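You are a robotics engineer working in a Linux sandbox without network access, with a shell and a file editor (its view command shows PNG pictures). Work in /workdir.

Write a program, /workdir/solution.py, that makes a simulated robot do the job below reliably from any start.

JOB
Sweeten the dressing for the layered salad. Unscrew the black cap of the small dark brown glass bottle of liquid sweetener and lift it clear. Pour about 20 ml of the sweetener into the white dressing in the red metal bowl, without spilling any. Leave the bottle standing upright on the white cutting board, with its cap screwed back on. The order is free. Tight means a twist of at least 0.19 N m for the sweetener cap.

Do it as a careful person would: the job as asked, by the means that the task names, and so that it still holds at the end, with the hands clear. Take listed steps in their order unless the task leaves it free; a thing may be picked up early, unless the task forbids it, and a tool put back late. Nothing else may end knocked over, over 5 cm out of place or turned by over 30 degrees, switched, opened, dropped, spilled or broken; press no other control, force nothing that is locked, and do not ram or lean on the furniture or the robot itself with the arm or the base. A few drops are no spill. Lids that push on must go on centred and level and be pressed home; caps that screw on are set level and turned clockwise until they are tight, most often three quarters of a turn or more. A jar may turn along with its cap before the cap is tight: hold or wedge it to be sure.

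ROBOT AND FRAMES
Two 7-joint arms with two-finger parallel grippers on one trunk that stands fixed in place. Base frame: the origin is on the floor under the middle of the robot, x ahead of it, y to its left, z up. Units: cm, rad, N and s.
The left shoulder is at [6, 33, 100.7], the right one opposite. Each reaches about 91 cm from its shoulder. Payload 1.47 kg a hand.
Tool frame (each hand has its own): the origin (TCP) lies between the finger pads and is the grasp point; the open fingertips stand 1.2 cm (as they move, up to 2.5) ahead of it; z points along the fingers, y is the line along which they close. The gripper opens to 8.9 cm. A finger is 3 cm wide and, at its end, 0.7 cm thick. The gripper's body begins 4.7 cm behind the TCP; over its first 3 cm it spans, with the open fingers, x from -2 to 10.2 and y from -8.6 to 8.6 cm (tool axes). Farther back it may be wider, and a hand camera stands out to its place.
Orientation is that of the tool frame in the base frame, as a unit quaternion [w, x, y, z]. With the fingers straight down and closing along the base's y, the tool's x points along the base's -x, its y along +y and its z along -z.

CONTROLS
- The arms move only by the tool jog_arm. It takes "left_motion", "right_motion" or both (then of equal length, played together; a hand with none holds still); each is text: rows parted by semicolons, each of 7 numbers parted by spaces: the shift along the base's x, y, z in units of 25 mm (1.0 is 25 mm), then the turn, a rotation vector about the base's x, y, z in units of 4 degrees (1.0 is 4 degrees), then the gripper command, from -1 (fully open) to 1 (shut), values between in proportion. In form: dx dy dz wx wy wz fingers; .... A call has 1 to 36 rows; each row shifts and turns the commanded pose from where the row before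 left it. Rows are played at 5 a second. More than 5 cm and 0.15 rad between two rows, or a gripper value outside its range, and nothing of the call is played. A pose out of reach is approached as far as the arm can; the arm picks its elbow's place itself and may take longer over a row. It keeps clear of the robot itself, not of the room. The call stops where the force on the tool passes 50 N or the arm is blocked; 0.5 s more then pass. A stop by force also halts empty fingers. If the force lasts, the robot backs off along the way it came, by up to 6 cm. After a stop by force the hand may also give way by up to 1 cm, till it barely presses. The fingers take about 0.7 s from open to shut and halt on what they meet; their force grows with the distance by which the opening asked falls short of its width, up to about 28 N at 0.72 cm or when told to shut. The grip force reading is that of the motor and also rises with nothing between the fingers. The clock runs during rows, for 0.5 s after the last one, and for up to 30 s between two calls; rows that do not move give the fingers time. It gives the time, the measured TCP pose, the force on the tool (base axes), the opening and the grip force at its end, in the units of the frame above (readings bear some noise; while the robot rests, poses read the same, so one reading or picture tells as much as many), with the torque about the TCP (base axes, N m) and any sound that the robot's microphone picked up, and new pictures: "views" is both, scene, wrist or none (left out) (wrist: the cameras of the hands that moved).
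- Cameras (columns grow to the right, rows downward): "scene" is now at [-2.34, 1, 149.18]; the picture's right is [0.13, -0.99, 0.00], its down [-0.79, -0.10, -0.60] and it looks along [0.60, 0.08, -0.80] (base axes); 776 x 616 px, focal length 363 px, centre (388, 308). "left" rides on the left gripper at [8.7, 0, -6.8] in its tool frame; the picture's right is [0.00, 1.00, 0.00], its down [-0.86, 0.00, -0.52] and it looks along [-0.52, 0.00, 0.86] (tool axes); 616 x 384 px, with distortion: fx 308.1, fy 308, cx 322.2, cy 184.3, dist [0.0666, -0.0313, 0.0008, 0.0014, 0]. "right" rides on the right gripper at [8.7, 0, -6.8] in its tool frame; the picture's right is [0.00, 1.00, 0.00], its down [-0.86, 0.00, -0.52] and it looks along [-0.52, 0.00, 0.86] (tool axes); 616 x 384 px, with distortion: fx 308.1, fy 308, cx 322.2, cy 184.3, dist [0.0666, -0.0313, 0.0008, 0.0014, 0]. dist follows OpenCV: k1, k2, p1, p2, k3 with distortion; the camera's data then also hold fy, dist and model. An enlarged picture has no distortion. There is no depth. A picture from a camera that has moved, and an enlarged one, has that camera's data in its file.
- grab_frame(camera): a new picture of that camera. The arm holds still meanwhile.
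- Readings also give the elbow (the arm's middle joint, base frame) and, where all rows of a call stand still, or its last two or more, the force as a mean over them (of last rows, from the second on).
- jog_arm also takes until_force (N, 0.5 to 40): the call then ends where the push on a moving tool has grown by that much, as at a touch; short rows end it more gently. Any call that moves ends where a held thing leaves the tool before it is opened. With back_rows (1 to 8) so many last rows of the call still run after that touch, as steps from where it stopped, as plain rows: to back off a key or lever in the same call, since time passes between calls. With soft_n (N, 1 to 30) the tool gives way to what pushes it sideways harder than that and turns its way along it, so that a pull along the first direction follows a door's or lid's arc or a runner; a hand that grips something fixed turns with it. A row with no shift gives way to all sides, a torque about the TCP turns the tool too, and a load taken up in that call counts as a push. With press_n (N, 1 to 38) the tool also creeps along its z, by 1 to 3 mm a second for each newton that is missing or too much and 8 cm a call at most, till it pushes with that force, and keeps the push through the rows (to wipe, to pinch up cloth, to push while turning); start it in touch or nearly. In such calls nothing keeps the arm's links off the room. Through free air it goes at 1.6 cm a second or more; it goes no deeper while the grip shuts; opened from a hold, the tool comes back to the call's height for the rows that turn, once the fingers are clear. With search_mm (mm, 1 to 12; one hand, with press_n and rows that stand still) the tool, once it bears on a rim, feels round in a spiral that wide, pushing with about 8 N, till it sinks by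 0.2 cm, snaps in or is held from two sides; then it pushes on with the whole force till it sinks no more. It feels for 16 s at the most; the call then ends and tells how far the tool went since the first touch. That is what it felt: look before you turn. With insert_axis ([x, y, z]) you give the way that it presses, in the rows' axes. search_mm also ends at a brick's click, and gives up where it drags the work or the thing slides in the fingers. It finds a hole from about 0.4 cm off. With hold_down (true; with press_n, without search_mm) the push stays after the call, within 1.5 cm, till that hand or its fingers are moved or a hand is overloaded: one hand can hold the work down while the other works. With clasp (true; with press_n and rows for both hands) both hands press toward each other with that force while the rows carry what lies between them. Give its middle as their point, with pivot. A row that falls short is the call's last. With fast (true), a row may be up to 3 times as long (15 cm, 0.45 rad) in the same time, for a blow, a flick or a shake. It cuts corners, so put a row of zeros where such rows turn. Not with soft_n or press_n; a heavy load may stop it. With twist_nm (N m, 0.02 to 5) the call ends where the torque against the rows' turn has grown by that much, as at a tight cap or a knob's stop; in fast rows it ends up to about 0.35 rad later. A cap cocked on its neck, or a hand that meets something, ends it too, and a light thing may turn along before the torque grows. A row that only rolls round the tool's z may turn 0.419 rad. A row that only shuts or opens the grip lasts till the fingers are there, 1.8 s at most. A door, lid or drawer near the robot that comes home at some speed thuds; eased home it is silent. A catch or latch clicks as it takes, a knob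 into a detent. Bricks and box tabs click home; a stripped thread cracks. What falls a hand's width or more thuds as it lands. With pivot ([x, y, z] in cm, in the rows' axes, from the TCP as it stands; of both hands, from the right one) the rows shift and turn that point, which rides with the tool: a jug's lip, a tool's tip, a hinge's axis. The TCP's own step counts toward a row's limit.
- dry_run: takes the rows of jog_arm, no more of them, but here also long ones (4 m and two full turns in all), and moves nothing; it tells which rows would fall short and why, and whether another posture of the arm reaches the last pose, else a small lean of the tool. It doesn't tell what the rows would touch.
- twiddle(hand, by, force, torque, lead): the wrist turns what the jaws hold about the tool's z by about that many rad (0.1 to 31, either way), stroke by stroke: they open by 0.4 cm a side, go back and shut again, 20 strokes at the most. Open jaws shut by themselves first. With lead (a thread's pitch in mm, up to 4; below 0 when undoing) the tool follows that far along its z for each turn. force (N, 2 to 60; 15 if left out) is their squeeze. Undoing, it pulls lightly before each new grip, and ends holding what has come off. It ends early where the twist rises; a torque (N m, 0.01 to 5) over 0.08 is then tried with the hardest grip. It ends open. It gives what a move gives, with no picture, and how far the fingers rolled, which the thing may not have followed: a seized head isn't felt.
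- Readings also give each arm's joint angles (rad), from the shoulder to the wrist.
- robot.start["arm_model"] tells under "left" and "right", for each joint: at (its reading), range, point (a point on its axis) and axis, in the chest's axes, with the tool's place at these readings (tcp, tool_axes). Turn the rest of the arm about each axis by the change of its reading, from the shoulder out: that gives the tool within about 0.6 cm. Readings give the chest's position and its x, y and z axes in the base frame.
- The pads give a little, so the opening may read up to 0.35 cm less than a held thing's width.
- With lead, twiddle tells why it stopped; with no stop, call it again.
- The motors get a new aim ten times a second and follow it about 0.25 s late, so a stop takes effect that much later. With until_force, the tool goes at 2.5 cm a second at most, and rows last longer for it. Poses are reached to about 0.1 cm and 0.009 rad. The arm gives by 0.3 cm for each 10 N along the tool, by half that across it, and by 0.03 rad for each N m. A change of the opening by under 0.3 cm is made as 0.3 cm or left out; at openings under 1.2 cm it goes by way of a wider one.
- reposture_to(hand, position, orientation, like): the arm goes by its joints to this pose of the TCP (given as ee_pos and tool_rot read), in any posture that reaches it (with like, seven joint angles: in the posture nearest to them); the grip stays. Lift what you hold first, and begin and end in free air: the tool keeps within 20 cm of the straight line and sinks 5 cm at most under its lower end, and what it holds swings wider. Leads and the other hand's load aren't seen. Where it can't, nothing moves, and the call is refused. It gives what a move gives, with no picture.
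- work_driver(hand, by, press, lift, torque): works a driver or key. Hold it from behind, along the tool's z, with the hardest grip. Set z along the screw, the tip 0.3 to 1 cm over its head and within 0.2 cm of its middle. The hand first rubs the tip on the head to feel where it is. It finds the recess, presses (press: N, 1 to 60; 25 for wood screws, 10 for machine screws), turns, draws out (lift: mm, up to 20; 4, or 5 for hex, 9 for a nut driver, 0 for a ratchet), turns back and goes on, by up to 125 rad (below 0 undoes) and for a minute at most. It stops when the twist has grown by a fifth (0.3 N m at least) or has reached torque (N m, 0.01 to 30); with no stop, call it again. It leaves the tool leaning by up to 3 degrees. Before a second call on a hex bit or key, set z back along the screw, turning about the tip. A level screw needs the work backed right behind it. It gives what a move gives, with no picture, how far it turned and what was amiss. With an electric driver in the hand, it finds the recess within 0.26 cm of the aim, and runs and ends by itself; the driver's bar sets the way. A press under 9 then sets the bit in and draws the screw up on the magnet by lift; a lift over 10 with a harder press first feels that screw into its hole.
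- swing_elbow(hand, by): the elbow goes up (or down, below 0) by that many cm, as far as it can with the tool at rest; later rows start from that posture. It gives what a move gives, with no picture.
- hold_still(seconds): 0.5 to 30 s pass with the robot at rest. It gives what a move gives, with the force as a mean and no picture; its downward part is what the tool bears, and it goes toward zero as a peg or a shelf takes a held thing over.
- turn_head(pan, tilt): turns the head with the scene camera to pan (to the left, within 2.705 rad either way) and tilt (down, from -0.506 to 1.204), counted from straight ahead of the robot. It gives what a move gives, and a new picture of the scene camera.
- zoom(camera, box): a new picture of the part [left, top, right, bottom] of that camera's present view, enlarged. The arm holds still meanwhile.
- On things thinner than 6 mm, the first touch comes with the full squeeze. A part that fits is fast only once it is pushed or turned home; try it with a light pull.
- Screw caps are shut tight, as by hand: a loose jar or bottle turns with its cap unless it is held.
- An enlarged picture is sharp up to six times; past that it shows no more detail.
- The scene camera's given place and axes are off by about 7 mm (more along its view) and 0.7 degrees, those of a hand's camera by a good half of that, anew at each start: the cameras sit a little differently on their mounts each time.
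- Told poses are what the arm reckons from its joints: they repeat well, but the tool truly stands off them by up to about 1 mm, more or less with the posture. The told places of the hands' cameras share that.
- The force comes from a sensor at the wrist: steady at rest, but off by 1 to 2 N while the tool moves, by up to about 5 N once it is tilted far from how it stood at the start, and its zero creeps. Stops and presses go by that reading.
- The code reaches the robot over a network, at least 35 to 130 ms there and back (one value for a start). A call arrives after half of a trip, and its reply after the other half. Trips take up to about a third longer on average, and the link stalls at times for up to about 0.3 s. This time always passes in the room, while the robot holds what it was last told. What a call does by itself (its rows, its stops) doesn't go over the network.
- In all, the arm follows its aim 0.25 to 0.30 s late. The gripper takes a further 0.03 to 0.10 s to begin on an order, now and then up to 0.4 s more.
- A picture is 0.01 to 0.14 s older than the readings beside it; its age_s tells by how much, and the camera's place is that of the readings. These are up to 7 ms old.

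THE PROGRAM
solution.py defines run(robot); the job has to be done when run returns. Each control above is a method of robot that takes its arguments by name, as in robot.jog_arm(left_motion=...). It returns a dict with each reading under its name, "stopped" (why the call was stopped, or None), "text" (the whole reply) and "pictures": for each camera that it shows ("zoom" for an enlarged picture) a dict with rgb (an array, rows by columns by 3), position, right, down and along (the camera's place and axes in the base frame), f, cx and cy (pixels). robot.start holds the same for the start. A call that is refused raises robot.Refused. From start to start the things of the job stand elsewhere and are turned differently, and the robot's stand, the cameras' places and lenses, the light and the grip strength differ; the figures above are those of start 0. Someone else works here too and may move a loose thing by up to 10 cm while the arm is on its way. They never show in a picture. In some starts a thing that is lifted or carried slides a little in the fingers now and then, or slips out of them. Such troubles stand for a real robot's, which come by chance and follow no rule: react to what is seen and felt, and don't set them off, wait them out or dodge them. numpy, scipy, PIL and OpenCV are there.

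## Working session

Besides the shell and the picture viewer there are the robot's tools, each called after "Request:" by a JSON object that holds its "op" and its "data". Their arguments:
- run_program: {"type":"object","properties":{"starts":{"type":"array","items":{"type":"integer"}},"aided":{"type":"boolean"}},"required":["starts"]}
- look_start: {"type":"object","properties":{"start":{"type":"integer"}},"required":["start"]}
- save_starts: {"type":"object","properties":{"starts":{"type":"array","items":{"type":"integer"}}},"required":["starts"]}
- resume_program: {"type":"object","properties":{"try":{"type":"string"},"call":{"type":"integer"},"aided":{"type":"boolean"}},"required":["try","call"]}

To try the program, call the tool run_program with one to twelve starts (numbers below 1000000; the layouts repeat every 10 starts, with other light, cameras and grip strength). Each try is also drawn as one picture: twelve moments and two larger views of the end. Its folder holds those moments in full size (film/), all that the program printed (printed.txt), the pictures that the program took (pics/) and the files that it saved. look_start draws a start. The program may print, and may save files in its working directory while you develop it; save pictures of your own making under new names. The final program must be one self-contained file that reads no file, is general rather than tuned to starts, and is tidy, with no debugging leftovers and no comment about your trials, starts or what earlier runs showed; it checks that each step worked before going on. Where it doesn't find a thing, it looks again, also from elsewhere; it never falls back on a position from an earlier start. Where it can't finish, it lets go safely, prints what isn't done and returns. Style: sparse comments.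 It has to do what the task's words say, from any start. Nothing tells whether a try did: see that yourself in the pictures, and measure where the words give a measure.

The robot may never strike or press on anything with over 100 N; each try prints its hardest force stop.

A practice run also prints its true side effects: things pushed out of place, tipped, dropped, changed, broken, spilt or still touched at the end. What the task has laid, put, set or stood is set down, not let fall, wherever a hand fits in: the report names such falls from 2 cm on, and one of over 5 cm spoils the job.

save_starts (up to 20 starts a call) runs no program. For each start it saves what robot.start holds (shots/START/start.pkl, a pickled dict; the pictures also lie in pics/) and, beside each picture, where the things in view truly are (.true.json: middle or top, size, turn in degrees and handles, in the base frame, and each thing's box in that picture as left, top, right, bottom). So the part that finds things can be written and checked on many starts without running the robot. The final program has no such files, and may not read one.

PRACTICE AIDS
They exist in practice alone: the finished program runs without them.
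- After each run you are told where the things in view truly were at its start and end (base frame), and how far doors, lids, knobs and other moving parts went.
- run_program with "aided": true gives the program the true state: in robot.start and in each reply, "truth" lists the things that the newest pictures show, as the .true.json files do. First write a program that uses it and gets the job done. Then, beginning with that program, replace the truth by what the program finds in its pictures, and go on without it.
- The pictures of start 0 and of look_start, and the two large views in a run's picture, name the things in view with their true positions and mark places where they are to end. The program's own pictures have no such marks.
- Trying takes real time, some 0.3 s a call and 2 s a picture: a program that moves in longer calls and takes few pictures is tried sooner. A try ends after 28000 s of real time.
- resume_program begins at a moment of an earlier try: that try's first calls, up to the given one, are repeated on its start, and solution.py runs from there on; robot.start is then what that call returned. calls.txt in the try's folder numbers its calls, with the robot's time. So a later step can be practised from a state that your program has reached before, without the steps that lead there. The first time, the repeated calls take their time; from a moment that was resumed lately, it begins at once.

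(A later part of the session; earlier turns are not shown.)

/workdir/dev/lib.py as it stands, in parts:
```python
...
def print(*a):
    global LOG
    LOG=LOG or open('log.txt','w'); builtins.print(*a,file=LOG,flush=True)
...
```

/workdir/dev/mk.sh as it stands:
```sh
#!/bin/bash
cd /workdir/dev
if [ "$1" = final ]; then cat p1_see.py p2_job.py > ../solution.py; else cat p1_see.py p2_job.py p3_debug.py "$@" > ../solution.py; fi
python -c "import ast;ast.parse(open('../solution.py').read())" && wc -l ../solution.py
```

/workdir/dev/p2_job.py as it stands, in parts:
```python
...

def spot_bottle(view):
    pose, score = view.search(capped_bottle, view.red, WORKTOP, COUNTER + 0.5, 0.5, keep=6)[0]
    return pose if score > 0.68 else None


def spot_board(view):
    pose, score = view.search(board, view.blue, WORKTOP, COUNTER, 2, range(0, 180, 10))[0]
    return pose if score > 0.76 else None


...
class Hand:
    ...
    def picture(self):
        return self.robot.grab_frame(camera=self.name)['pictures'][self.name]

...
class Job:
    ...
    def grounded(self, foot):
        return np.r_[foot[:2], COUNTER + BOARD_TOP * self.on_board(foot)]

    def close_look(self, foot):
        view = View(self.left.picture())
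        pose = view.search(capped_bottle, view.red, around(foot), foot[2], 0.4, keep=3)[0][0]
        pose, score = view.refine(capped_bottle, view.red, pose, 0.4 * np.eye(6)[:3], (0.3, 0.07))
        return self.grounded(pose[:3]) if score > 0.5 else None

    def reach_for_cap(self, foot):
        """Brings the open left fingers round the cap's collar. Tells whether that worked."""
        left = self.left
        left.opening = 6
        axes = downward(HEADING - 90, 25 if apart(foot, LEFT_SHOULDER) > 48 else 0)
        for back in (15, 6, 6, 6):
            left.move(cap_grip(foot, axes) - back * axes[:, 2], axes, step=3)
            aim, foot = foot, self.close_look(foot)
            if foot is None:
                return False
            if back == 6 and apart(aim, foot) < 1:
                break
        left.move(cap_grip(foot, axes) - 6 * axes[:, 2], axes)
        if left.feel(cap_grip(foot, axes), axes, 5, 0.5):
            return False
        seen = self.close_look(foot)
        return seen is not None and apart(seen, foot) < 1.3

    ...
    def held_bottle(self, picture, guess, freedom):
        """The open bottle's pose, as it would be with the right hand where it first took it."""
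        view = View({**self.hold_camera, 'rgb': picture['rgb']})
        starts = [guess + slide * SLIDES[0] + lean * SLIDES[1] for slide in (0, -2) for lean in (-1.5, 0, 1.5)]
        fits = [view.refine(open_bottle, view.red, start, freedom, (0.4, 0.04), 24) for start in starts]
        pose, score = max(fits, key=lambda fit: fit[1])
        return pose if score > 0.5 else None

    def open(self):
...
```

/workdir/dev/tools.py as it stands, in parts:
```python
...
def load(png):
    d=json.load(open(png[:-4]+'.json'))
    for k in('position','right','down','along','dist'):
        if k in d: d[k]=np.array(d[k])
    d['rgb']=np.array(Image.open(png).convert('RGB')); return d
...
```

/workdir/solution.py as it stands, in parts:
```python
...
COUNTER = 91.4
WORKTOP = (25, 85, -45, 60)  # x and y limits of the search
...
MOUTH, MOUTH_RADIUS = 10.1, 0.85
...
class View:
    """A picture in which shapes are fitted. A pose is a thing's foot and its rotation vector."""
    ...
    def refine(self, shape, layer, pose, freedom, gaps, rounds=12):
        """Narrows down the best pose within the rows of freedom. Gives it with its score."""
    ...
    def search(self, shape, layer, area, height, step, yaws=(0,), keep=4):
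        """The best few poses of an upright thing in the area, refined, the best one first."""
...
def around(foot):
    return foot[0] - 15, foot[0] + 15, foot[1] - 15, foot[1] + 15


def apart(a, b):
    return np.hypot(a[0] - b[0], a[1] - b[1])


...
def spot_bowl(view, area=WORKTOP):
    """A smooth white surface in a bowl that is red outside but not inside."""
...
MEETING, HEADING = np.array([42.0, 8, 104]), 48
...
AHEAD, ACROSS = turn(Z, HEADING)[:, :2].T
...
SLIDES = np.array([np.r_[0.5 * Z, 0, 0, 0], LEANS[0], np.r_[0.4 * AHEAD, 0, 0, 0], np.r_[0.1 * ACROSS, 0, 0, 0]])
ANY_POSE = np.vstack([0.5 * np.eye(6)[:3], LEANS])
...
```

```bash
cd /workdir/runs/025_start31; cat calls.txt | tr '\n' ';'; echo; ls pics | grep png | tr '\n' ' '; cd /workdir/dev; python tools.py 4 400 $(ls ../runs/025_start31/pics/*.png | head -28)
```

```text
1 2.0 s jog_arm;2 4.1 s jog_arm;3 5.3 s turn_head;4 7.0 s turn_head;5 8.2 s turn_head;6 12.1 s jog_arm;7 12.2 s grab_frame;8 13.9 s jog_arm;9 14.0 s grab_frame;10 15.1 s jog_arm;11 18.3 s jog_arm;12 18.4 s grab_frame;13 20.8 s jog_arm;14 22.4 s jog_arm;15 26.8 s jog_arm;16 27.9 s turn_head;17 32.0 s jog_arm;18 32.1 s grab_frame;19 33.8 s jog_arm;20 33.8 s grab_frame;21 34.9 s jog_arm;22 37.9 s jog_arm;23 38.0 s grab_frame;24 40.1 s jog_arm;25 41.7 s jog_arm;26 46.1 s jog_arm;27 47.2 s turn_head;28 51.2 s jog_arm;29 51.3 s grab_frame;30 53.0 s jog_arm;31 53.1 s grab_frame;32 54.3 s jog_arm;33 57.5 s jog_arm;34 57.5 s grab_frame;35 59.7 s jog_arm;36 61.3 s jog_arm;37 65.9 s jog_arm;38 67.0 s turn_head;39 71.2 s jog_arm;40 71.3 s grab_frame;41 73.0 s jog_arm;42 73.1 s grab_frame;43 74.2 s jog_arm;44 77.5 s jog_arm;45 77.5 s grab_frame;46 79.7 s jog_arm;47 81.3 s jog_arm;48 85.7 s jog_arm;49 86.8 s turn_head;50 88.5 s turn_head;51 90.1 s turn_head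;52 94.1 s jog_arm;53 94.2 s grab_frame;54 95.9 s jog_arm;55 96.0 s grab_frame;56 97.0 s jog_arm;57 100.2 s jog_arm;58 100.3 s grab_frame;59 102.5 s jog_arm;60 104.1 s jog_arm;61 108.5 s jog_arm;62 109.6 s turn_head;63 113.4 s jog_arm;64 113.5 s grab_frame;65 115.2 s jog_arm;66 115.3 s grab_frame;67 116.6 s jog_arm;68 119.8 s jog_arm;69 119.8 s grab_frame;70 122.1 s jog_arm;71 123.5 s jog_arm;72 124.6 s turn_head;73 128.4 s jog_arm;74 129.2 s jog_arm;75 130.3 s turn_head;76 131.7 s jog_arm;77 132.5 s jog_arm;78 136.8 s jog_arm;79 138.6 s jog_arm;80 140.2 s jog_arm;81 143.0 s jog_arm;82 144.0 s turn_head;83 145.7 s turn_head;
000_left.png 000_right.png 000_scene.png 003_scene.png 004_scene.png 005_scene.png 007_left.png 010_left.png 013_left.png 019_scene.png 021_left.png 024_left.png 027_left.png 033_scene.png 035_left.png 038_left.png 041_left.png 047_scene.png 049_left.png 052_left.png 055_left.png 061_scene.png 062_scene.png 063_scene.png 065_left.png 068_left.png 071_left.png 077_scene.png 079_left.png 081_left.png 085_left.png 089_scene.png 092_scene.png 100_scene.png 101_scene.png 
```

View /workdir/dev/m.png

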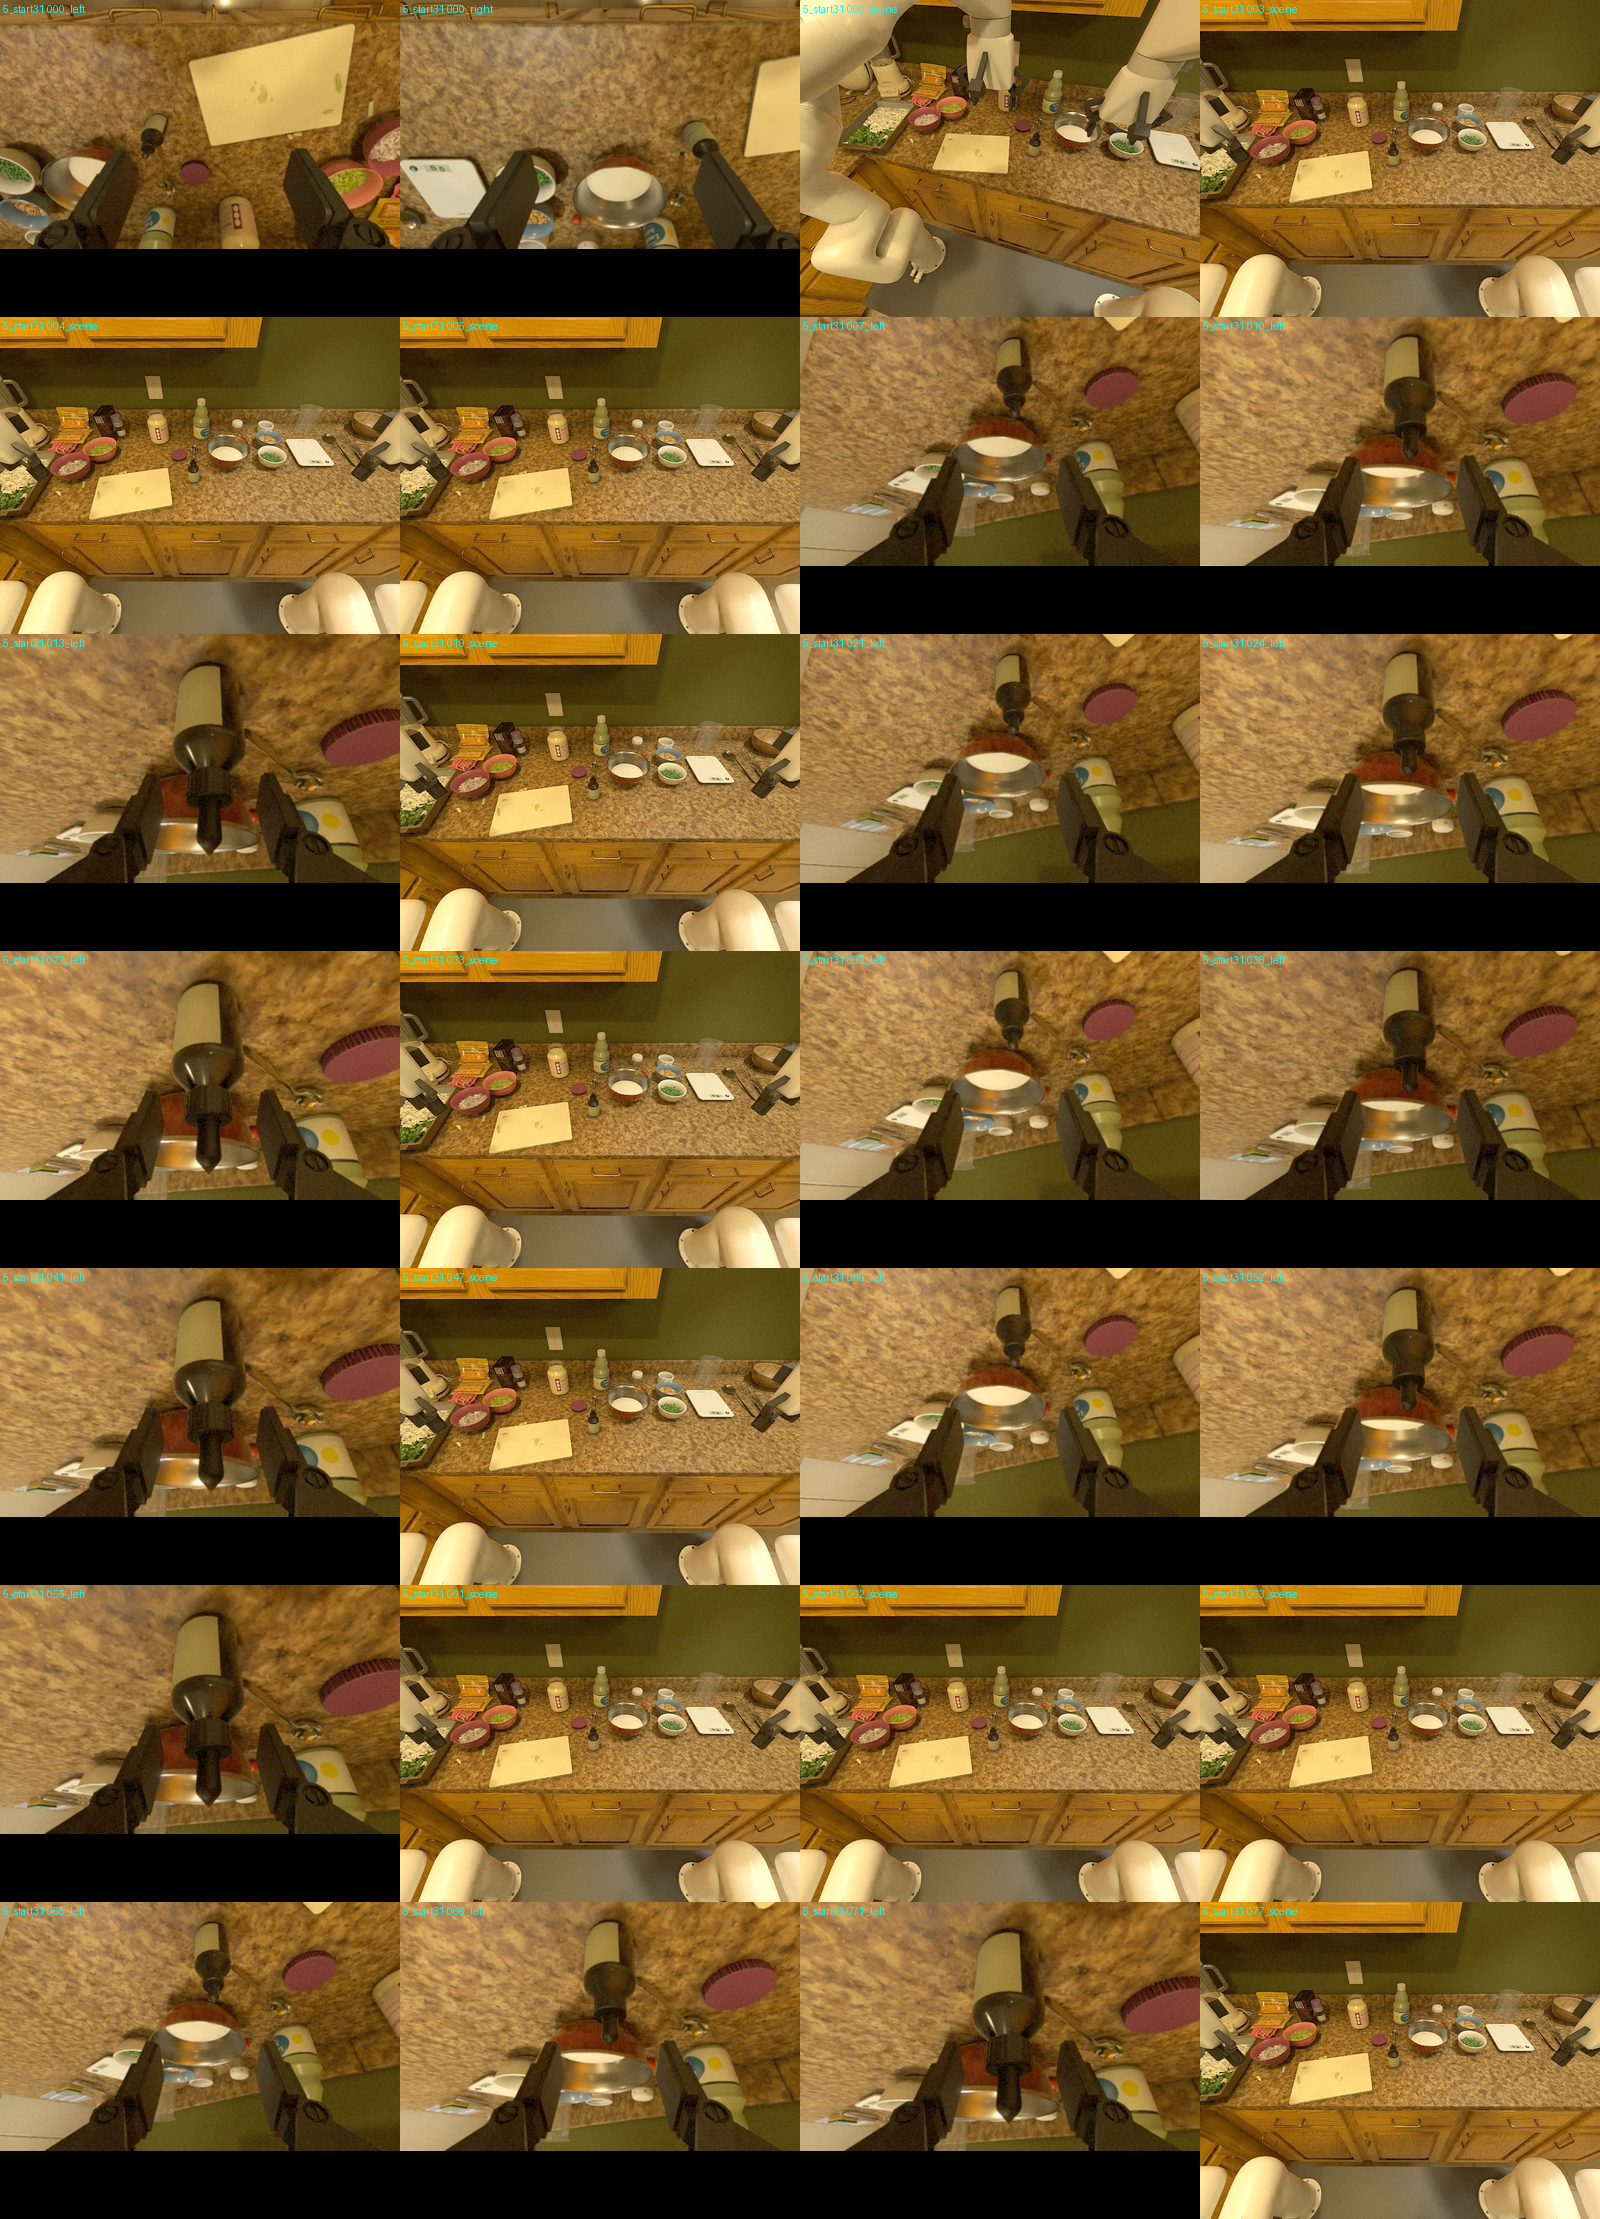

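```bash
cd /workdir/dev; cat > t12.py <<'E'
import sys,glob,os; sys.path.insert(0,'/workdir')
from solution import *
from tools import load
np.set_printoptions(precision=2,suppress=True)
TRUE={0:(53,-2),1:(53,3),2:(53,-2),3:(48,3),4:(58,3),5:(58,-2),6:(53,-2),7:(48,-2),8:(53,3),9:(53,-2)}
for d in sorted(glob.glob('../runs/025_start*')):
    n=int(d.split('start')[1]); foot=np.r_[TRUE[n%10],91.4]
    print(d)
    for f in sorted(glob.glob(d+'/pics/*_left.png'))[1:(19 if n==31 else 7)]:
        v=View(load(f))
        p0,s0=v.search(capped_bottle,v.red,around(foot),foot[2],0.4,keep=3)[0]
        p,s=v.refine(capped_bottle,v.red,p0,0.4*np.eye(6)[:3],(0.3,0.07))
        print('  ',os.path.basename(f),v.eye,'search',p0[:3]-foot,round(s0,2),'refine',p[:3]-foot,round(s,2))
E
python t12.py
```

```text
../runs/025_start30
   007_left.png [ 39.88   9.55 118.55] search [0.36 0.01 0.  ] 0.74 refine [ 0.52 -0.15 -0.2 ] 0.74
   010_left.png [ 43.23   7.12 110.59] search [0.34 0.12 0.  ] 0.76 refine [ 0.36  0.05 -0.02] 0.74
   014_left.png [ 44.99   5.73 105.25] search [0.46 0.15 0.  ] 0.74 refine [0.26 0.25 0.01] 0.73
../runs/025_start31
   007_left.png [ 39.38  14.73 118.7 ] search [-0.38  0.35  0.  ] 0.76 refine [ 0.39 -0.34 -1.19] 0.74
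   010_left.png [ 43.2   11.9  110.57] search [-0.31  0.44  0.  ] 0.74 refine [ 0.35 -0.17 -0.9 ] 0.77
   013_left.png [ 45.04  10.38 105.2 ] search [-0.28  0.25  0.  ] 0.47 refine [ 0.36 -0.15 -0.87] 0.75
   021_left.png [ 39.28  14.78 118.83] search [-0.35  0.33  0.  ] 0.75 refine [ 0.42 -0.35 -1.21] 0.73
   024_left.png [ 43.34  11.92 110.6 ] search [-0.33  0.42  0.  ] 0.73 refine [ 0.3  -0.17 -0.88] 0.77
   027_left.png [ 45.05  10.44 105.12] search [-2.99  2.81  0.  ] 0.47 refine [-2.79  2.65 -0.26] 0.36
   035_left.png [ 39.38  14.6  118.79] search [-0.36  0.32  0.  ] 0.77 refine [ 0.35 -0.3  -1.1 ] 0.74
   038_left.png [ 43.28  11.94 110.5 ] search [-0.31  0.45  0.  ] 0.73 refine [ 0.34 -0.17 -0.89] 0.77
   041_left.png [ 44.95  10.24 105.1 ] search [7.04 0.73 0.  ] 0.43 refine [6.93 0.81 0.  ] 0.41
   049_left.png [ 39.22  14.64 118.71] search [-0.37  0.36  0.  ] 0.77 refine [ 0.38 -0.29 -1.14] 0.74
   052_left.png [ 43.31  11.96 110.63] search [-0.34  0.43  0.  ] 0.73 refine [ 0.33 -0.19 -0.93] 0.77
   055_left.png [ 45.09  10.32 105.12] search [7.25 0.78 0.  ] 0.45 refine [7.03 0.82 0.08] 0.4
   065_left.png [ 39.34  14.61 118.75] search [-0.34  0.3   0.  ] 0.76 refine [ 0.46 -0.4  -1.26] 0.73
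   068_left.png [ 43.27  11.87 110.65] search [-0.33  0.41  0.  ] 0.73 refine [ 0.31 -0.19 -0.88] 0.77
   071_left.png [ 45.09  10.31 105.17] search [-0.23  0.25  0.  ] 0.45 refine [ 0.36 -0.18 -0.88] 0.75
   079_left.png [ 39.28  14.7  118.71] search [-0.37  0.33  0.  ] 0.76 refine [ 0.41 -0.36 -1.2 ] 0.74
   081_left.png [ 43.2   11.87 110.55] search [-0.34  0.46  0.  ] 0.73 refine [ 0.34 -0.18 -0.94] 0.77
   085_left.png [ 45.1   10.41 105.14] search [-2.94  2.82  0.  ] 0.46 refine [-2.77  2.66 -0.28] 0.37
../runs/025_start32
   007_left.png [ 38.86  10.55 118.79] search [0.41 0.39 0.  ] 0.86 refine [ 0.67  0.18 -0.29] 0.85
   010_left.png [ 43.41   7.39 110.58] search [0.43 0.46 0.  ] 0.81 refine [ 0.6   0.23 -0.17] 0.8
   013_left.png [ 45.48   5.76 105.2 ] search [0.65 0.16 0.  ] 0.76 refine [ 0.49  0.32 -0.04] 0.72
../runs/025_start33
   007_left.png [ 34.46  14.24 118.78] search [0.09 0.23 0.  ] 0.75 refine [0.03 0.27 0.04] 0.73
   010_left.png [ 37.59  12.51 110.5 ] search [0.07 0.22 0.  ] 0.73 refine [-0.07  0.31  0.16] 0.71
   013_left.png [ 39.54  10.93 105.16] search [0.23 0.06 0.  ] 0.73 refine [-0.15  0.36  0.23] 0.65
../runs/025_start34
   007_left.png [ 45.24  14.14 118.82] search [ 0.2  -0.43  0.  ] 0.76 refine [ 0.26 -0.47 -0.15] 0.74
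   010_left.png [ 48.04  11.86 110.53] search [ 0.1  -0.26  0.  ] 0.75 refine [ 0.17 -0.39 -0.04] 0.71
   013_left.png [ 49.76  10.16 105.22] search [ 0.3  -0.39  0.  ] 0.72 refine [ 0.13 -0.33  0.07] 0.7
../runs/025_start35
   007_left.png [ 44.11   9.56 118.9 ] search [-0.12 -0.33  0.  ] 0.73 refine [ 0.17 -0.6  -0.44] 0.72
   010_left.png [ 47.93   6.55 110.5 ] search [-0.2  -0.22  0.  ] 0.78 refine [-0.05 -0.4  -0.14] 0.75
   013_left.png [ 49.57   5.02 105.13] search [ 0.05 -0.25  0.  ] 0.75 refine [-0.01 -0.28 -0.09] 0.74
../runs/025_start36
   007_left.png [ 38.82  10.33 118.67] search [-0.26  0.23  0.  ] 0.74 refine [ 0.27 -0.24 -0.72] 0.72
   010_left.png [ 43.19   6.99 110.55] search [-0.18  0.28  0.  ] 0.67 refine [ 0.26 -0.13 -0.53] 0.7
   014_left.png [ 44.98   5.37 105.15] search [-0.26  0.29  0.  ] 0.61 refine [ 0.29 -0.11 -0.51] 0.73
../runs/025_start37
   007_left.png [ 34.23   9.98 118.86] search [-0.27  0.59  0.  ] 0.72 refine [ 0.08  0.26 -0.51] 0.7
   010_left.png [ 37.82   7.65 110.54] search [-0.16  0.5   0.  ] 0.67 refine [ 0.09  0.32 -0.38] 0.66
   013_left.png [ 39.74   5.91 105.24] search [-0.11  0.44  0.  ] 0.73 refine [ 0.01  0.34 -0.3 ] 0.72
../runs/025_start38
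   007_left.png [ 39.53  16.14 118.81] search [-0.31 -0.02  0.  ] 0.87 refine [-0.09 -0.24 -0.33] 0.86
   010_left.png [ 42.56  12.02 110.54] search [-0.38 -0.06  0.  ] 0.87 refine [-0.22 -0.23 -0.12] 0.85
   013_left.png [ 44.41  10.19 105.12] search [-0.14 -0.4   0.  ] 0.82 refine [-0.2  -0.29 -0.04] 0.82
../runs/025_start39
   007_left.png [ 39.48   9.51 118.77] search [-0.22  0.38  0.  ] 0.85 refine [-0.03  0.22 -0.25] 0.84
   010_left.png [ 42.71   7.36 110.65] search [-0.2   0.43  0.  ] 0.82 refine [-0.14  0.36 -0.05] 0.81
   014_left.png [ 44.4    5.64 105.15] search [-0.23  0.52  0.  ] 0.73 refine [-0.23  0.46  0.03] 0.68
```

```bash
cd /workdir/dev; python - <<'E'
s=open('p2_job.py').read()
a=s.index("    def close_look(self, foot):"); b=s.index("    def reach_for_cap(self, foot):")
s=s[:a]+'''    def close_look(self, foot):
        pose = spot_bottle_nearby(View(self.left.picture()), foot)
        return None if pose is None else self.grounded(pose)

'''+s[b:]
s=s.replace('''def spot_board(view):''','''def spot_bottle_nearby(view, foot):
    """From so near, the play in the camera's mount changes the bottle's apparent height."""
    starts = [view.search(capped_bottle, view.red, around(foot), foot[2] + lift, 0.4, keep=3)[0][0]
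              for lift in (-1.2, -0.6, 0, 0.6, 1.2)]
    pose, score = best_of(view.refine(capped_bottle, view.red, start, 0.4 * np.eye(6)[:3], (0.3, 0.07))
                          for start in starts)
    return pose if score > 0.5 else None


def spot_board(view):''')
s=s.replace('''def spot_bottle(view):''','''def best_of(fits):
    return max(fits, key=lambda fit: fit[1])


def spot_bottle(view):''')
s=s.replace('''        fits = [view.refine(open_bottle, view.red, start, freedom, (0.4, 0.04), 24) for start in starts]
        pose, score = max(fits, key=lambda fit: fit[1])
''','''        pose, score = best_of(view.refine(open_bottle, view.red, start, freedom, (0.4, 0.04), 24)
                              for start in starts)
''')
open('p2_job.py','w').write(s)
E
./mk.sh final; nproc; cat > t13.py <<'E'
import sys,glob,os,time; sys.path.insert(0,'/workdir')
os.environ['OMP_NUM_THREADS']='1'; os.environ['OPENBLAS_NUM_THREADS']='1'
from solution import *
from tools import load
from multiprocessing import Pool
cv2.setNumThreads(1)
np.set_printoptions(precision=2,suppress=True)
TRUE={0:(53,-2),1:(53,3),2:(53,-2),3:(48,3),4:(58,3),5:(58,-2),6:(53,-2),7:(48,-2),8:(53,3),9:(53,-2)}
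def pert(p,rng,lat,al,deg):
    p=dict(p); A=np.array([p[k] for k in('right','down','along')])
    d=rng.normal(size=3)*[lat,lat,al]@A
    R=Rotation.from_rotvec(np.radians(rng.normal(size=3)*deg)).as_matrix()
    p['position']=p['position']+d
    for k in('right','down','along'): p[k]=R@p[k]
    return p,d
def job(a):
    f,n,k=a; foot=np.r_[TRUE[n%10],91.4]; p=load(f); d=np.zeros(3)
    if k: p,d=pert(p,np.random.default_rng(k*100+n),.3,.5,.4)
    t=time.process_time(); r=spot_bottle_nearby(View(p),foot)
    return f[-22:],k,d,None if r is None else r[:3]-foot-d,time.process_time()-t
if __name__=='__main__':
    jobs=[]
    for d in sorted(glob.glob('../runs/025_start*')):
        n=int(d.split('start')[1])
        for f in sorted(glob.glob(d+'/pics/*_left.png'))[1:(19 if n==31 else 4)]:
            jobs+=[(f,n,k) for k in range(4)]
    R=Pool(os.cpu_count()).map(job,jobs)
    bad=[r for r in R if r[3] is None or np.hypot(*r[3][:2])>1.0]
    print(len(R),'bad',len(bad),'time',np.mean([r[4] for r in R]))
    for r in bad: print(r)
    print(np.percentile([np.hypot(*r[3][:2]) for r in R if r[3] is not None],[50,90,100]))
E
time python t13.py
```

```text
710 ../solution.py
2
180 bad 0 time 1.230925564833333
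[0.39 0.6  1.  ]
real	1m55.375s
user	3m14.467s
sys	0m29.387s
```

```bash
cd /workdir/dev; ls ../runs/025_start30/pics/*.png | xargs -n1 basename | tr '\n' ' '; cat > t14.py <<'E'
import sys,glob,os,time; sys.path.insert(0,'/workdir')
os.environ['OMP_NUM_THREADS']='1'; os.environ['OPENBLAS_NUM_THREADS']='1'
from solution import *
from tools import load
from t13 import pert,TRUE
from multiprocessing import Pool
cv2.setNumThreads(1)
np.set_printoptions(precision=2,suppress=True,linewidth=200)
def job(a):
    d,k=a; n=int(d.split('start')[1]); rng=np.random.default_rng(k*100+n)
    sc=sorted(glob.glob(d+'/pics/*_scene.png')); out=d[-7:]+' k%d'%k
    def V(f):
        p=load(f)
        if k: p,_=pert(p,rng,.7,1.2,.7)
        return View(p)
    v=V(sc[1]); b=v.search(capped_bottle, v.red, WORKTOP, COUNTER + 0.5, 0.5, keep=6)
    far=[s for p,s in b if apart(p,b[0][0])>4]
    out+=' bottle %.2f (next %.2f) err %.1f'%(b[0][1],max(far+[0]),apart(b[0][0],TRUE[n%10]))
    b=v.search(board, v.blue, WORKTOP, COUNTER, 2, range(0, 180, 10)); out+=' board %.2f'%b[0][1]
    p=spot_bowl(v); out+=' bowl %s'%(None if p is None else '%.2f'%v.score(dressing,v.blue,p[None],.75)[0])
    v=V(sc[-1]); b=v.search(capped_bottle, v.red, WORKTOP, COUNTER + 0.5, 0.5, keep=6); out+=' | end bottle %.2f'%b[0][1]
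    b=v.search(board, v.blue, WORKTOP, COUNTER, 2, range(0, 180, 10)); out+=' board %.2f'%b[0][1]
    return out
if __name__=='__main__':
    for r in Pool(2).map(job,[(d,k) for d in sorted(glob.glob('../runs/025_start*')) for k in range(4)]): print(r)
E
time python t14.py
```

```text
000_left.png 000_right.png 000_scene.png 003_scene.png 004_scene.png 005_scene.png 007_left.png 010_left.png 014_left.png 022_right.png 050_right.png 057_scene.png 061_scene.png 062_zoom.png 063_zoom.png 065_scene.png 066_zoom.png 067_zoom.png 069_scene.png 070_zoom.png 071_zoom.png 073_scene.png 074_zoom.png 075_zoom.png 077_scene.png 078_zoom.png 079_zoom.png 081_scene.png 082_zoom.png 083_zoom.png 085_scene.png 086_zoom.png 087_zoom.png 089_scene.png 090_zoom.png 091_zoom.png 093_scene.png 094_zoom.png 095_zoom.png 097_scene.png 098_zoom.png 099_zoom.png 101_scene.png 102_zoom.png 103_zoom.png 105_scene.png 106_zoom.png 107_zoom.png 109_scene.png 110_zoom.png 111_zoom.png 113_scene.png 114_zoom.png 115_zoom.png 117_scene.png 118_zoom.png 119_zoom.png 121_scene.png 122_zoom.png 123_zoom.png 125_scene.png 126_zoom.png 127_zoom.png 129_scene.png 130_zoom.png 131_zoom.png 133_scene.png 134_zoom.png 135_zoom.png 137_scene.png 138_zoom.png 139_zoom.png 141_scene.png 142_zoom.png 143_zoom.png 145_scene.png 146_zoom.png 147_zoom.png 149_scene.png 150_zoom.png 151_zoom.png 153_scene.png 154_zoom.png 155_zoom.png 157_scene.png 158_zoom.png 159_zoom.png 161_scene.png 162_zoom.png 163_zoom.png 165_scene.png 166_zoom.png 167_zoom.png 169_scene.png 170_zoom.png 171_zoom.png 172_zoom.png 173_zoom.png 184_right.png 217_scene.png 220_scene.png 228_scene.png 229_scene.png start30 k0 bottle 0.89 (next 0.46) err 0.4 board 0.99 bowl 0.98 | end bottle 0.92 board 0.97
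start30 k1 bottle 0.89 (next 0.46) err 1.1 board 0.99 bowl 0.98 | end bottle 0.93 board 0.95
start30 k2 bottle 0.90 (next 0.48) err 0.8 board 0.99 bowl 0.96 | end bottle 0.90 board 0.98
start30 k3 bottle 0.84 (next 0.44) err 2.1 board 0.99 bowl 0.98 | end bottle 0.91 board 0.98
start31 k0 bottle 0.86 (next 0.45) err 0.7 board 0.99 bowl 0.98 | end bottle 0.93 board 0.98
start31 k1 bottle 0.82 (next 0.53) err 4.5 board 0.99 bowl 0.98 | end bottle 0.92 board 0.97
start31 k2 bottle 0.82 (next 0.53) err 3.2 board 0.99 bowl 0.98 | end bottle 0.92 board 0.97
start31 k3 bottle 0.86 (next 0.46) err 0.6 board 0.99 bowl 0.97 | end bottle 0.93 board 0.97
start32 k0 bottle 0.92 (next 0.47) err 1.4 board 0.99 bowl 0.91 | end bottle 0.97 board 0.97
start32 k1 bottle 0.92 (next 0.48) err 2.7 board 0.99 bowl 0.88 | end bottle 0.96 board 0.93
start32 k2 bottle 0.93 (next 0.49) err 1.1 board 0.98 bowl 0.63 | end bottle 0.96 board 0.96
start32 k3 bottle 0.92 (next 0.48) err 1.1 board 0.99 bowl 0.89 | end bottle 0.96 board 0.96
start33 k0 bottle 0.90 (next 0.46) err 0.7 board 0.99 bowl 0.94 | end bottle 0.95 board 0.97
start33 k1 bottle 0.89 (next 0.46) err 2.3 board 0.99 bowl 0.94 | end bottle 0.95 board 0.96
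start33 k2 bottle 0.86 (next 0.45) err 1.3 board 0.99 bowl 0.96 | end bottle 0.95 board 0.96
start33 k3 bottle 0.88 (next 0.45) err 3.2 board 0.99 bowl 0.96 | end bottle 0.95 board 0.95
start34 k0 bottle 0.79 (next 0.45) err 0.8 board 0.99 bowl 0.90 | end bottle 0.90 board 0.98
start34 k1 bottle 0.79 (next 0.45) err 2.7 board 0.99 bowl 0.83 | end bottle 0.91 board 0.90
start34 k2 bottle 0.77 (next 0.44) err 0.8 board 0.99 bowl 0.94 | end bottle 0.90 board 0.84
start34 k3 bottle 0.81 (next 0.45) err 3.1 board 0.98 bowl 0.64 | end bottle 0.90 board 0.97
start35 k0 bottle 0.79 (next 0.42) err 0.8 board 0.99 bowl 0.96 | end bottle 0.90 board 0.98
start35 k1 bottle 0.74 (next 0.44) err 5.1 board 0.99 bowl 0.98 | end bottle 0.88 board 0.98
start35 k2 bottle 0.76 (next 0.41) err 3.2 board 0.99 bowl 0.95 | end bottle 0.90 board 0.97
start35 k3 bottle 0.75 (next 0.41) err 1.8 board 0.99 bowl 0.98 | end bottle 0.90 board 0.98
start36 k0 bottle 0.83 (next 0.51) err 1.3 board 0.99 bowl 0.95 | end bottle 0.92 board 0.95
start36 k1 bottle 0.80 (next 0.50) err 1.5 board 0.99 bowl 0.97 | end bottle 0.91 board 0.95
start36 k2 bottle 0.79 (next 0.51) err 2.5 board 0.99 bowl 0.97 | end bottle 0.92 board 0.95
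start36 k3 bottle 0.83 (next 0.51) err 1.2 board 0.98 bowl 0.94 | end bottle 0.92 board 0.96
start37 k0 bottle 0.88 (next 0.45) err 0.6 board 0.99 bowl 0.89 | end bottle 0.96 board 0.96
start37 k1 bottle 0.89 (next 0.45) err 0.9 board 0.98 bowl 0.78 | end bottle 0.95 board 0.94
start37 k2 bottle 0.84 (next 0.44) err 2.6 board 0.99 bowl 0.95 | end bottle 0.94 board 0.96
start37 k3 bottle 0.86 (next 0.44) err 2.7 board 0.99 bowl 0.94 | end bottle 0.96 board 0.96
start38 k0 bottle 0.88 (next 0.47) err 1.6 board 0.99 bowl 0.87 | end bottle 0.95 board 0.97
start38 k1 bottle 0.90 (next 0.47) err 3.5 board 0.98 bowl None | end bottle 0.95 board 0.97
start38 k2 bottle 0.89 (next 0.47) err 4.3 board 0.98 bowl 0.73 | end bottle 0.95 board 0.98
start38 k3 bottle 0.88 (next 0.51) err 0.5 board 0.99 bowl 0.77 | end bottle 0.95 board 0.97
start39 k0 bottle 0.85 (next 0.47) err 0.5 board 0.99 bowl 0.91 | end bottle 0.92 board 0.96
start39 k1 bottle 0.85 (next 0.47) err 0.8 board 0.99 bowl 0.84 | end bottle 0.92 board 0.97
start39 k2 bottle 0.84 (next 0.46) err 1.9 board 0.99 bowl 0.93 | end bottle 0.91 board 0.96
start39 k3 bottle 0.86 (next 0.48) err 1.8 board 0.98 bowl 0.81 | end bottle 0.91 board 0.96
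real	0m31.490s
user	1m0.959s
sys	0m0.514s
```

```bash
cd /workdir/dev; cat > t15.py <<'E'
import sys,glob,os,time; sys.path.insert(0,'/workdir')
os.environ['OMP_NUM_THREADS']='1'; os.environ['OPENBLAS_NUM_THREADS']='1'
from solution import *
from tools import load
from t13 import pert,TRUE
from multiprocessing import Pool
cv2.setNumThreads(1)
np.set_printoptions(precision=2,suppress=True,linewidth=200)
def held(cam,pic,guess,freedom):
    view = View({**cam, 'rgb': pic['rgb']})
    starts = [guess + slide * SLIDES[0] + lean * SLIDES[1] for slide in (0, -2) for lean in (-1.5, 0, 1.5)]
    return best_of(view.refine(open_bottle, view.red, start, freedom, (0.4, 0.04), 24) for start in starts)
def job(a):
    d,k=a; n=int(d.split('start')[1]); rng=np.random.default_rng(k*100+n)
    fs=sorted(glob.glob(d+'/pics/*_right.png'))[1:]; out=d[-7:]+' k%d'%k
    if len(fs)<3: return out
    p=load(fs[0]); cam=load(fs[1]); dd=np.zeros(3)
    if k: p,dd=pert(p,np.random.default_rng(k*100+n),.3,.5,.4); cam,_=pert(cam,np.random.default_rng(k*100+n),.3,.5,.4)
    view=View(p)
    pose, score = view.refine(shoulder, view.red, np.r_[MEETING, 0, 0, 0], np.c_[[ACROSS, 0.4 * Z], np.zeros((2, 3))], (0.5, 0.1))
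    out+=' d %s shoulder %.2f across %.2f (less d %.2f)'%(dd,score,(pose[:3]-MEETING)@ACROSS,(pose[:3]-MEETING-dd)@ACROSS)
    a,s=held(cam,cam,np.r_[MEETING,0,0,0],ANY_POSE); b,s2=held(cam,load(fs[-1]),a,SLIDES)
    m=[pose[:3] + Rotation.from_rotvec(pose[3:]).apply(MOUTH * Z) for pose in (a,b)]
    out+=' held %.2f %.2f mouth shift %s lean %.1f'%(s,s2,m[1]-m[0],np.degrees((b-a)[3:]@ACROSS))
    return out
if __name__=='__main__':
    for r in Pool(2).map(job,[(d,k) for d in sorted(glob.glob('../runs/025_start*')) for k in range(4)]): print(r)
E
time python t15.py
```

```text
start30 k0 d [0. 0. 0.] shoulder 0.54 across 0.06 (less d 0.06) held 0.69 0.72 mouth shift [0.   0.01 0.01] lean 0.3
start30 k1 d [-0.26 -0.39 -0.09] shoulder 0.57 across 0.26 (less d 0.33) held 0.70 0.73 mouth shift [0.01 0.01 0.  ] lean -0.4
start30 k2 d [-0.12 -0.17  0.18] shoulder 0.56 across -0.04 (less d -0.01) held 0.70 0.72 mouth shift [0.   0.01 0.01] lean -0.3
start30 k3 d [ 0.49 -0.08 -0.41] shoulder 0.48 across -0.26 (less d 0.16) held 0.69 0.72 mouth shift [0.01 0.01 0.01] lean 0.8
start31 k0
start31 k1
start31 k2
start31 k3
start32 k0 d [0. 0. 0.] shoulder 0.42 across 0.73 (less d 0.73) held 0.67 0.69 mouth shift [0.   0.02 0.02] lean -0.2
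start32 k1 d [-0.46 -0.63  0.3 ] shoulder 0.57 across 0.37 (less d 0.45) held 0.65 0.67 mouth shift [-0.06 -0.04  0.05] lean 0.2
start32 k2 d [-0.05 -0.54  0.04] shoulder 0.57 across 0.23 (less d 0.56) held 0.67 0.68 mouth shift [0.02 0.03 0.02] lean 0.8
start32 k3 d [-0.15 -0.13  0.03] shoulder 0.56 across 0.43 (less d 0.41) held 0.66 0.71 mouth shift [ 0.    0.02 -0.02] lean -2.5
start33 k0 d [0. 0. 0.] shoulder 0.80 across -0.02 (less d -0.02) held 0.75 0.70 mouth shift [-0.01  0.   -0.  ] lean -0.3
start33 k1 d [-0.65 -0.09  0.22] shoulder 0.80 across 0.48 (less d 0.06) held 0.75 0.71 mouth shift [-0.01  0.   -0.  ] lean -0.2
start33 k2 d [ 0.63  0.06 -0.67] shoulder 0.80 across -0.31 (less d 0.12) held 0.75 0.71 mouth shift [-0.01  0.01 -0.  ] lean -0.1
start33 k3 d [-0.62 -0.26 -0.42] shoulder 0.80 across 0.30 (less d 0.01) held 0.75 0.71 mouth shift [-0.01  0.01 -0.  ] lean -0.2
start34 k0 d [0. 0. 0.] shoulder 0.66 across 0.56 (less d 0.56) held 0.81 0.80 mouth shift [-0.1  -0.1  -0.31] lean -1.3
start34 k1 d [ 0.36 -0.07 -0.08] shoulder 0.65 across 0.10 (less d 0.41) held 0.81 0.81 mouth shift [-0.09 -0.09 -0.31] lean -1.0
start34 k2 d [ 0.2   0.   -0.28] shoulder 0.66 across 0.42 (less d 0.57) held 0.81 0.80 mouth shift [-0.11 -0.1  -0.31] lean -1.7
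start34 k3 d [-0.2  -0.48  0.13] shoulder 0.70 across 0.35 (less d 0.52) held 0.81 0.80 mouth shift [-0.1  -0.1  -0.31] lean -1.7
start35 k0 d [0. 0. 0.] shoulder 0.57 across -0.31 (less d -0.31) held 0.80 0.78 mouth shift [0.   0.01 0.01] lean 0.7
start35 k1 d [-0.01 -0.16 -0.06] shoulder 0.61 across -0.24 (less d -0.14) held 0.80 0.78 mouth shift [-0.    0.    0.01] lean 0.3
start35 k2 d [ 1.02 -0.11 -0.67] shoulder 0.55 across -1.35 (less d -0.52) held 0.79 0.78 mouth shift [-0.01 -0.    0.01] lean -0.3
start35 k3 d [ 0.28  0.67 -0.05] shoulder 0.56 across -0.17 (less d -0.40) held 0.80 0.78 mouth shift [-0.01  0.    0.  ] lean -0.3
start36 k0 d [0. 0. 0.] shoulder 0.58 across 0.24 (less d 0.24) held 0.69 0.68 mouth shift [ 0.01  0.01 -0.01] lean 0.0
start36 k1 d [0.57 0.62 0.12] shoulder 0.47 across 0.10 (less d 0.11) held 0.67 0.68 mouth shift [0.02 0.01 0.  ] lean 0.4
start36 k2 d [ 0.09 -0.19 -0.49] shoulder 0.59 across -0.06 (less d 0.13) held 0.67 0.66 mouth shift [ 0.02  0.02 -0.01] lean 0.4
start36 k3 d [0.35 0.47 0.06] shoulder 0.53 across 0.33 (less d 0.27) held 0.68 0.68 mouth shift [ 0.02  0.01 -0.  ] lean 0.3
start37 k0 d [0. 0. 0.] shoulder 0.57 across 0.24 (less d 0.24) held 0.80 0.75 mouth shift [-0.03 -0.01 -0.02] lean -1.1
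start37 k1 d [-0.31  0.03  0.34] shoulder 0.59 across 0.35 (less d 0.10) held 0.80 0.76 mouth shift [-0.02 -0.01 -0.02] lean -1.1
start37 k2 d [ 0.06  0.57 -0.39] shoulder 0.50 across 0.54 (less d 0.20) held 0.80 0.76 mouth shift [-0.03 -0.01 -0.01] lean -1.0
start37 k3 d [ 0.03 -0.06  0.22] shoulder 0.56 across 0.27 (less d 0.34) held 0.80 0.76 mouth shift [-0.03 -0.   -0.01] lean -0.8
start38 k0 d [0. 0. 0.] shoulder 0.77 across 0.29 (less d 0.29) held 0.84 0.85 mouth shift [-0.11 -0.11 -0.2 ] lean -1.4
start38 k1 d [-0.73 -0.06  0.47] shoulder 0.77 across 0.86 (less d 0.36) held 0.84 0.85 mouth shift [-0.1  -0.11 -0.21] lean -1.3
start38 k2 d [0.67 0.42 0.38] shoulder 0.71 across 0.02 (less d 0.24) held 0.84 0.85 mouth shift [-0.12 -0.11 -0.2 ] lean -1.6
start38 k3 d [ 0.06  0.06 -0.32] shoulder 0.75 across 0.23 (less d 0.24) held 0.84 0.85 mouth shift [-0.12 -0.12 -0.2 ] lean -1.6
start39 k0 d [0. 0. 0.] shoulder 0.64 across -0.66 (less d -0.66) held 0.74 0.84 mouth shift [-0.18 -0.2  -0.87] lean -1.2
start39 k1 d [-0.14  0.24  0.47] shoulder 0.63 across -0.28 (less d -0.55) held 0.74 0.84 mouth shift [-0.19 -0.2  -0.88] lean -1.4
start39 k2 d [0.72 0.89 0.21] shoulder 0.58 across -0.51 (less d -0.58) held 0.74 0.84 mouth shift [-0.19 -0.2  -0.87] lean -1.4
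start39 k3 d [-0.02  0.26  0.03] shoulder 0.64 across -0.42 (less d -0.61) held 0.74 0.84 mouth shift [-0.18 -0.2  -0.88] lean -1.4
real	1m9.664s
user	1m45.525s
sys	0m26.824s
```

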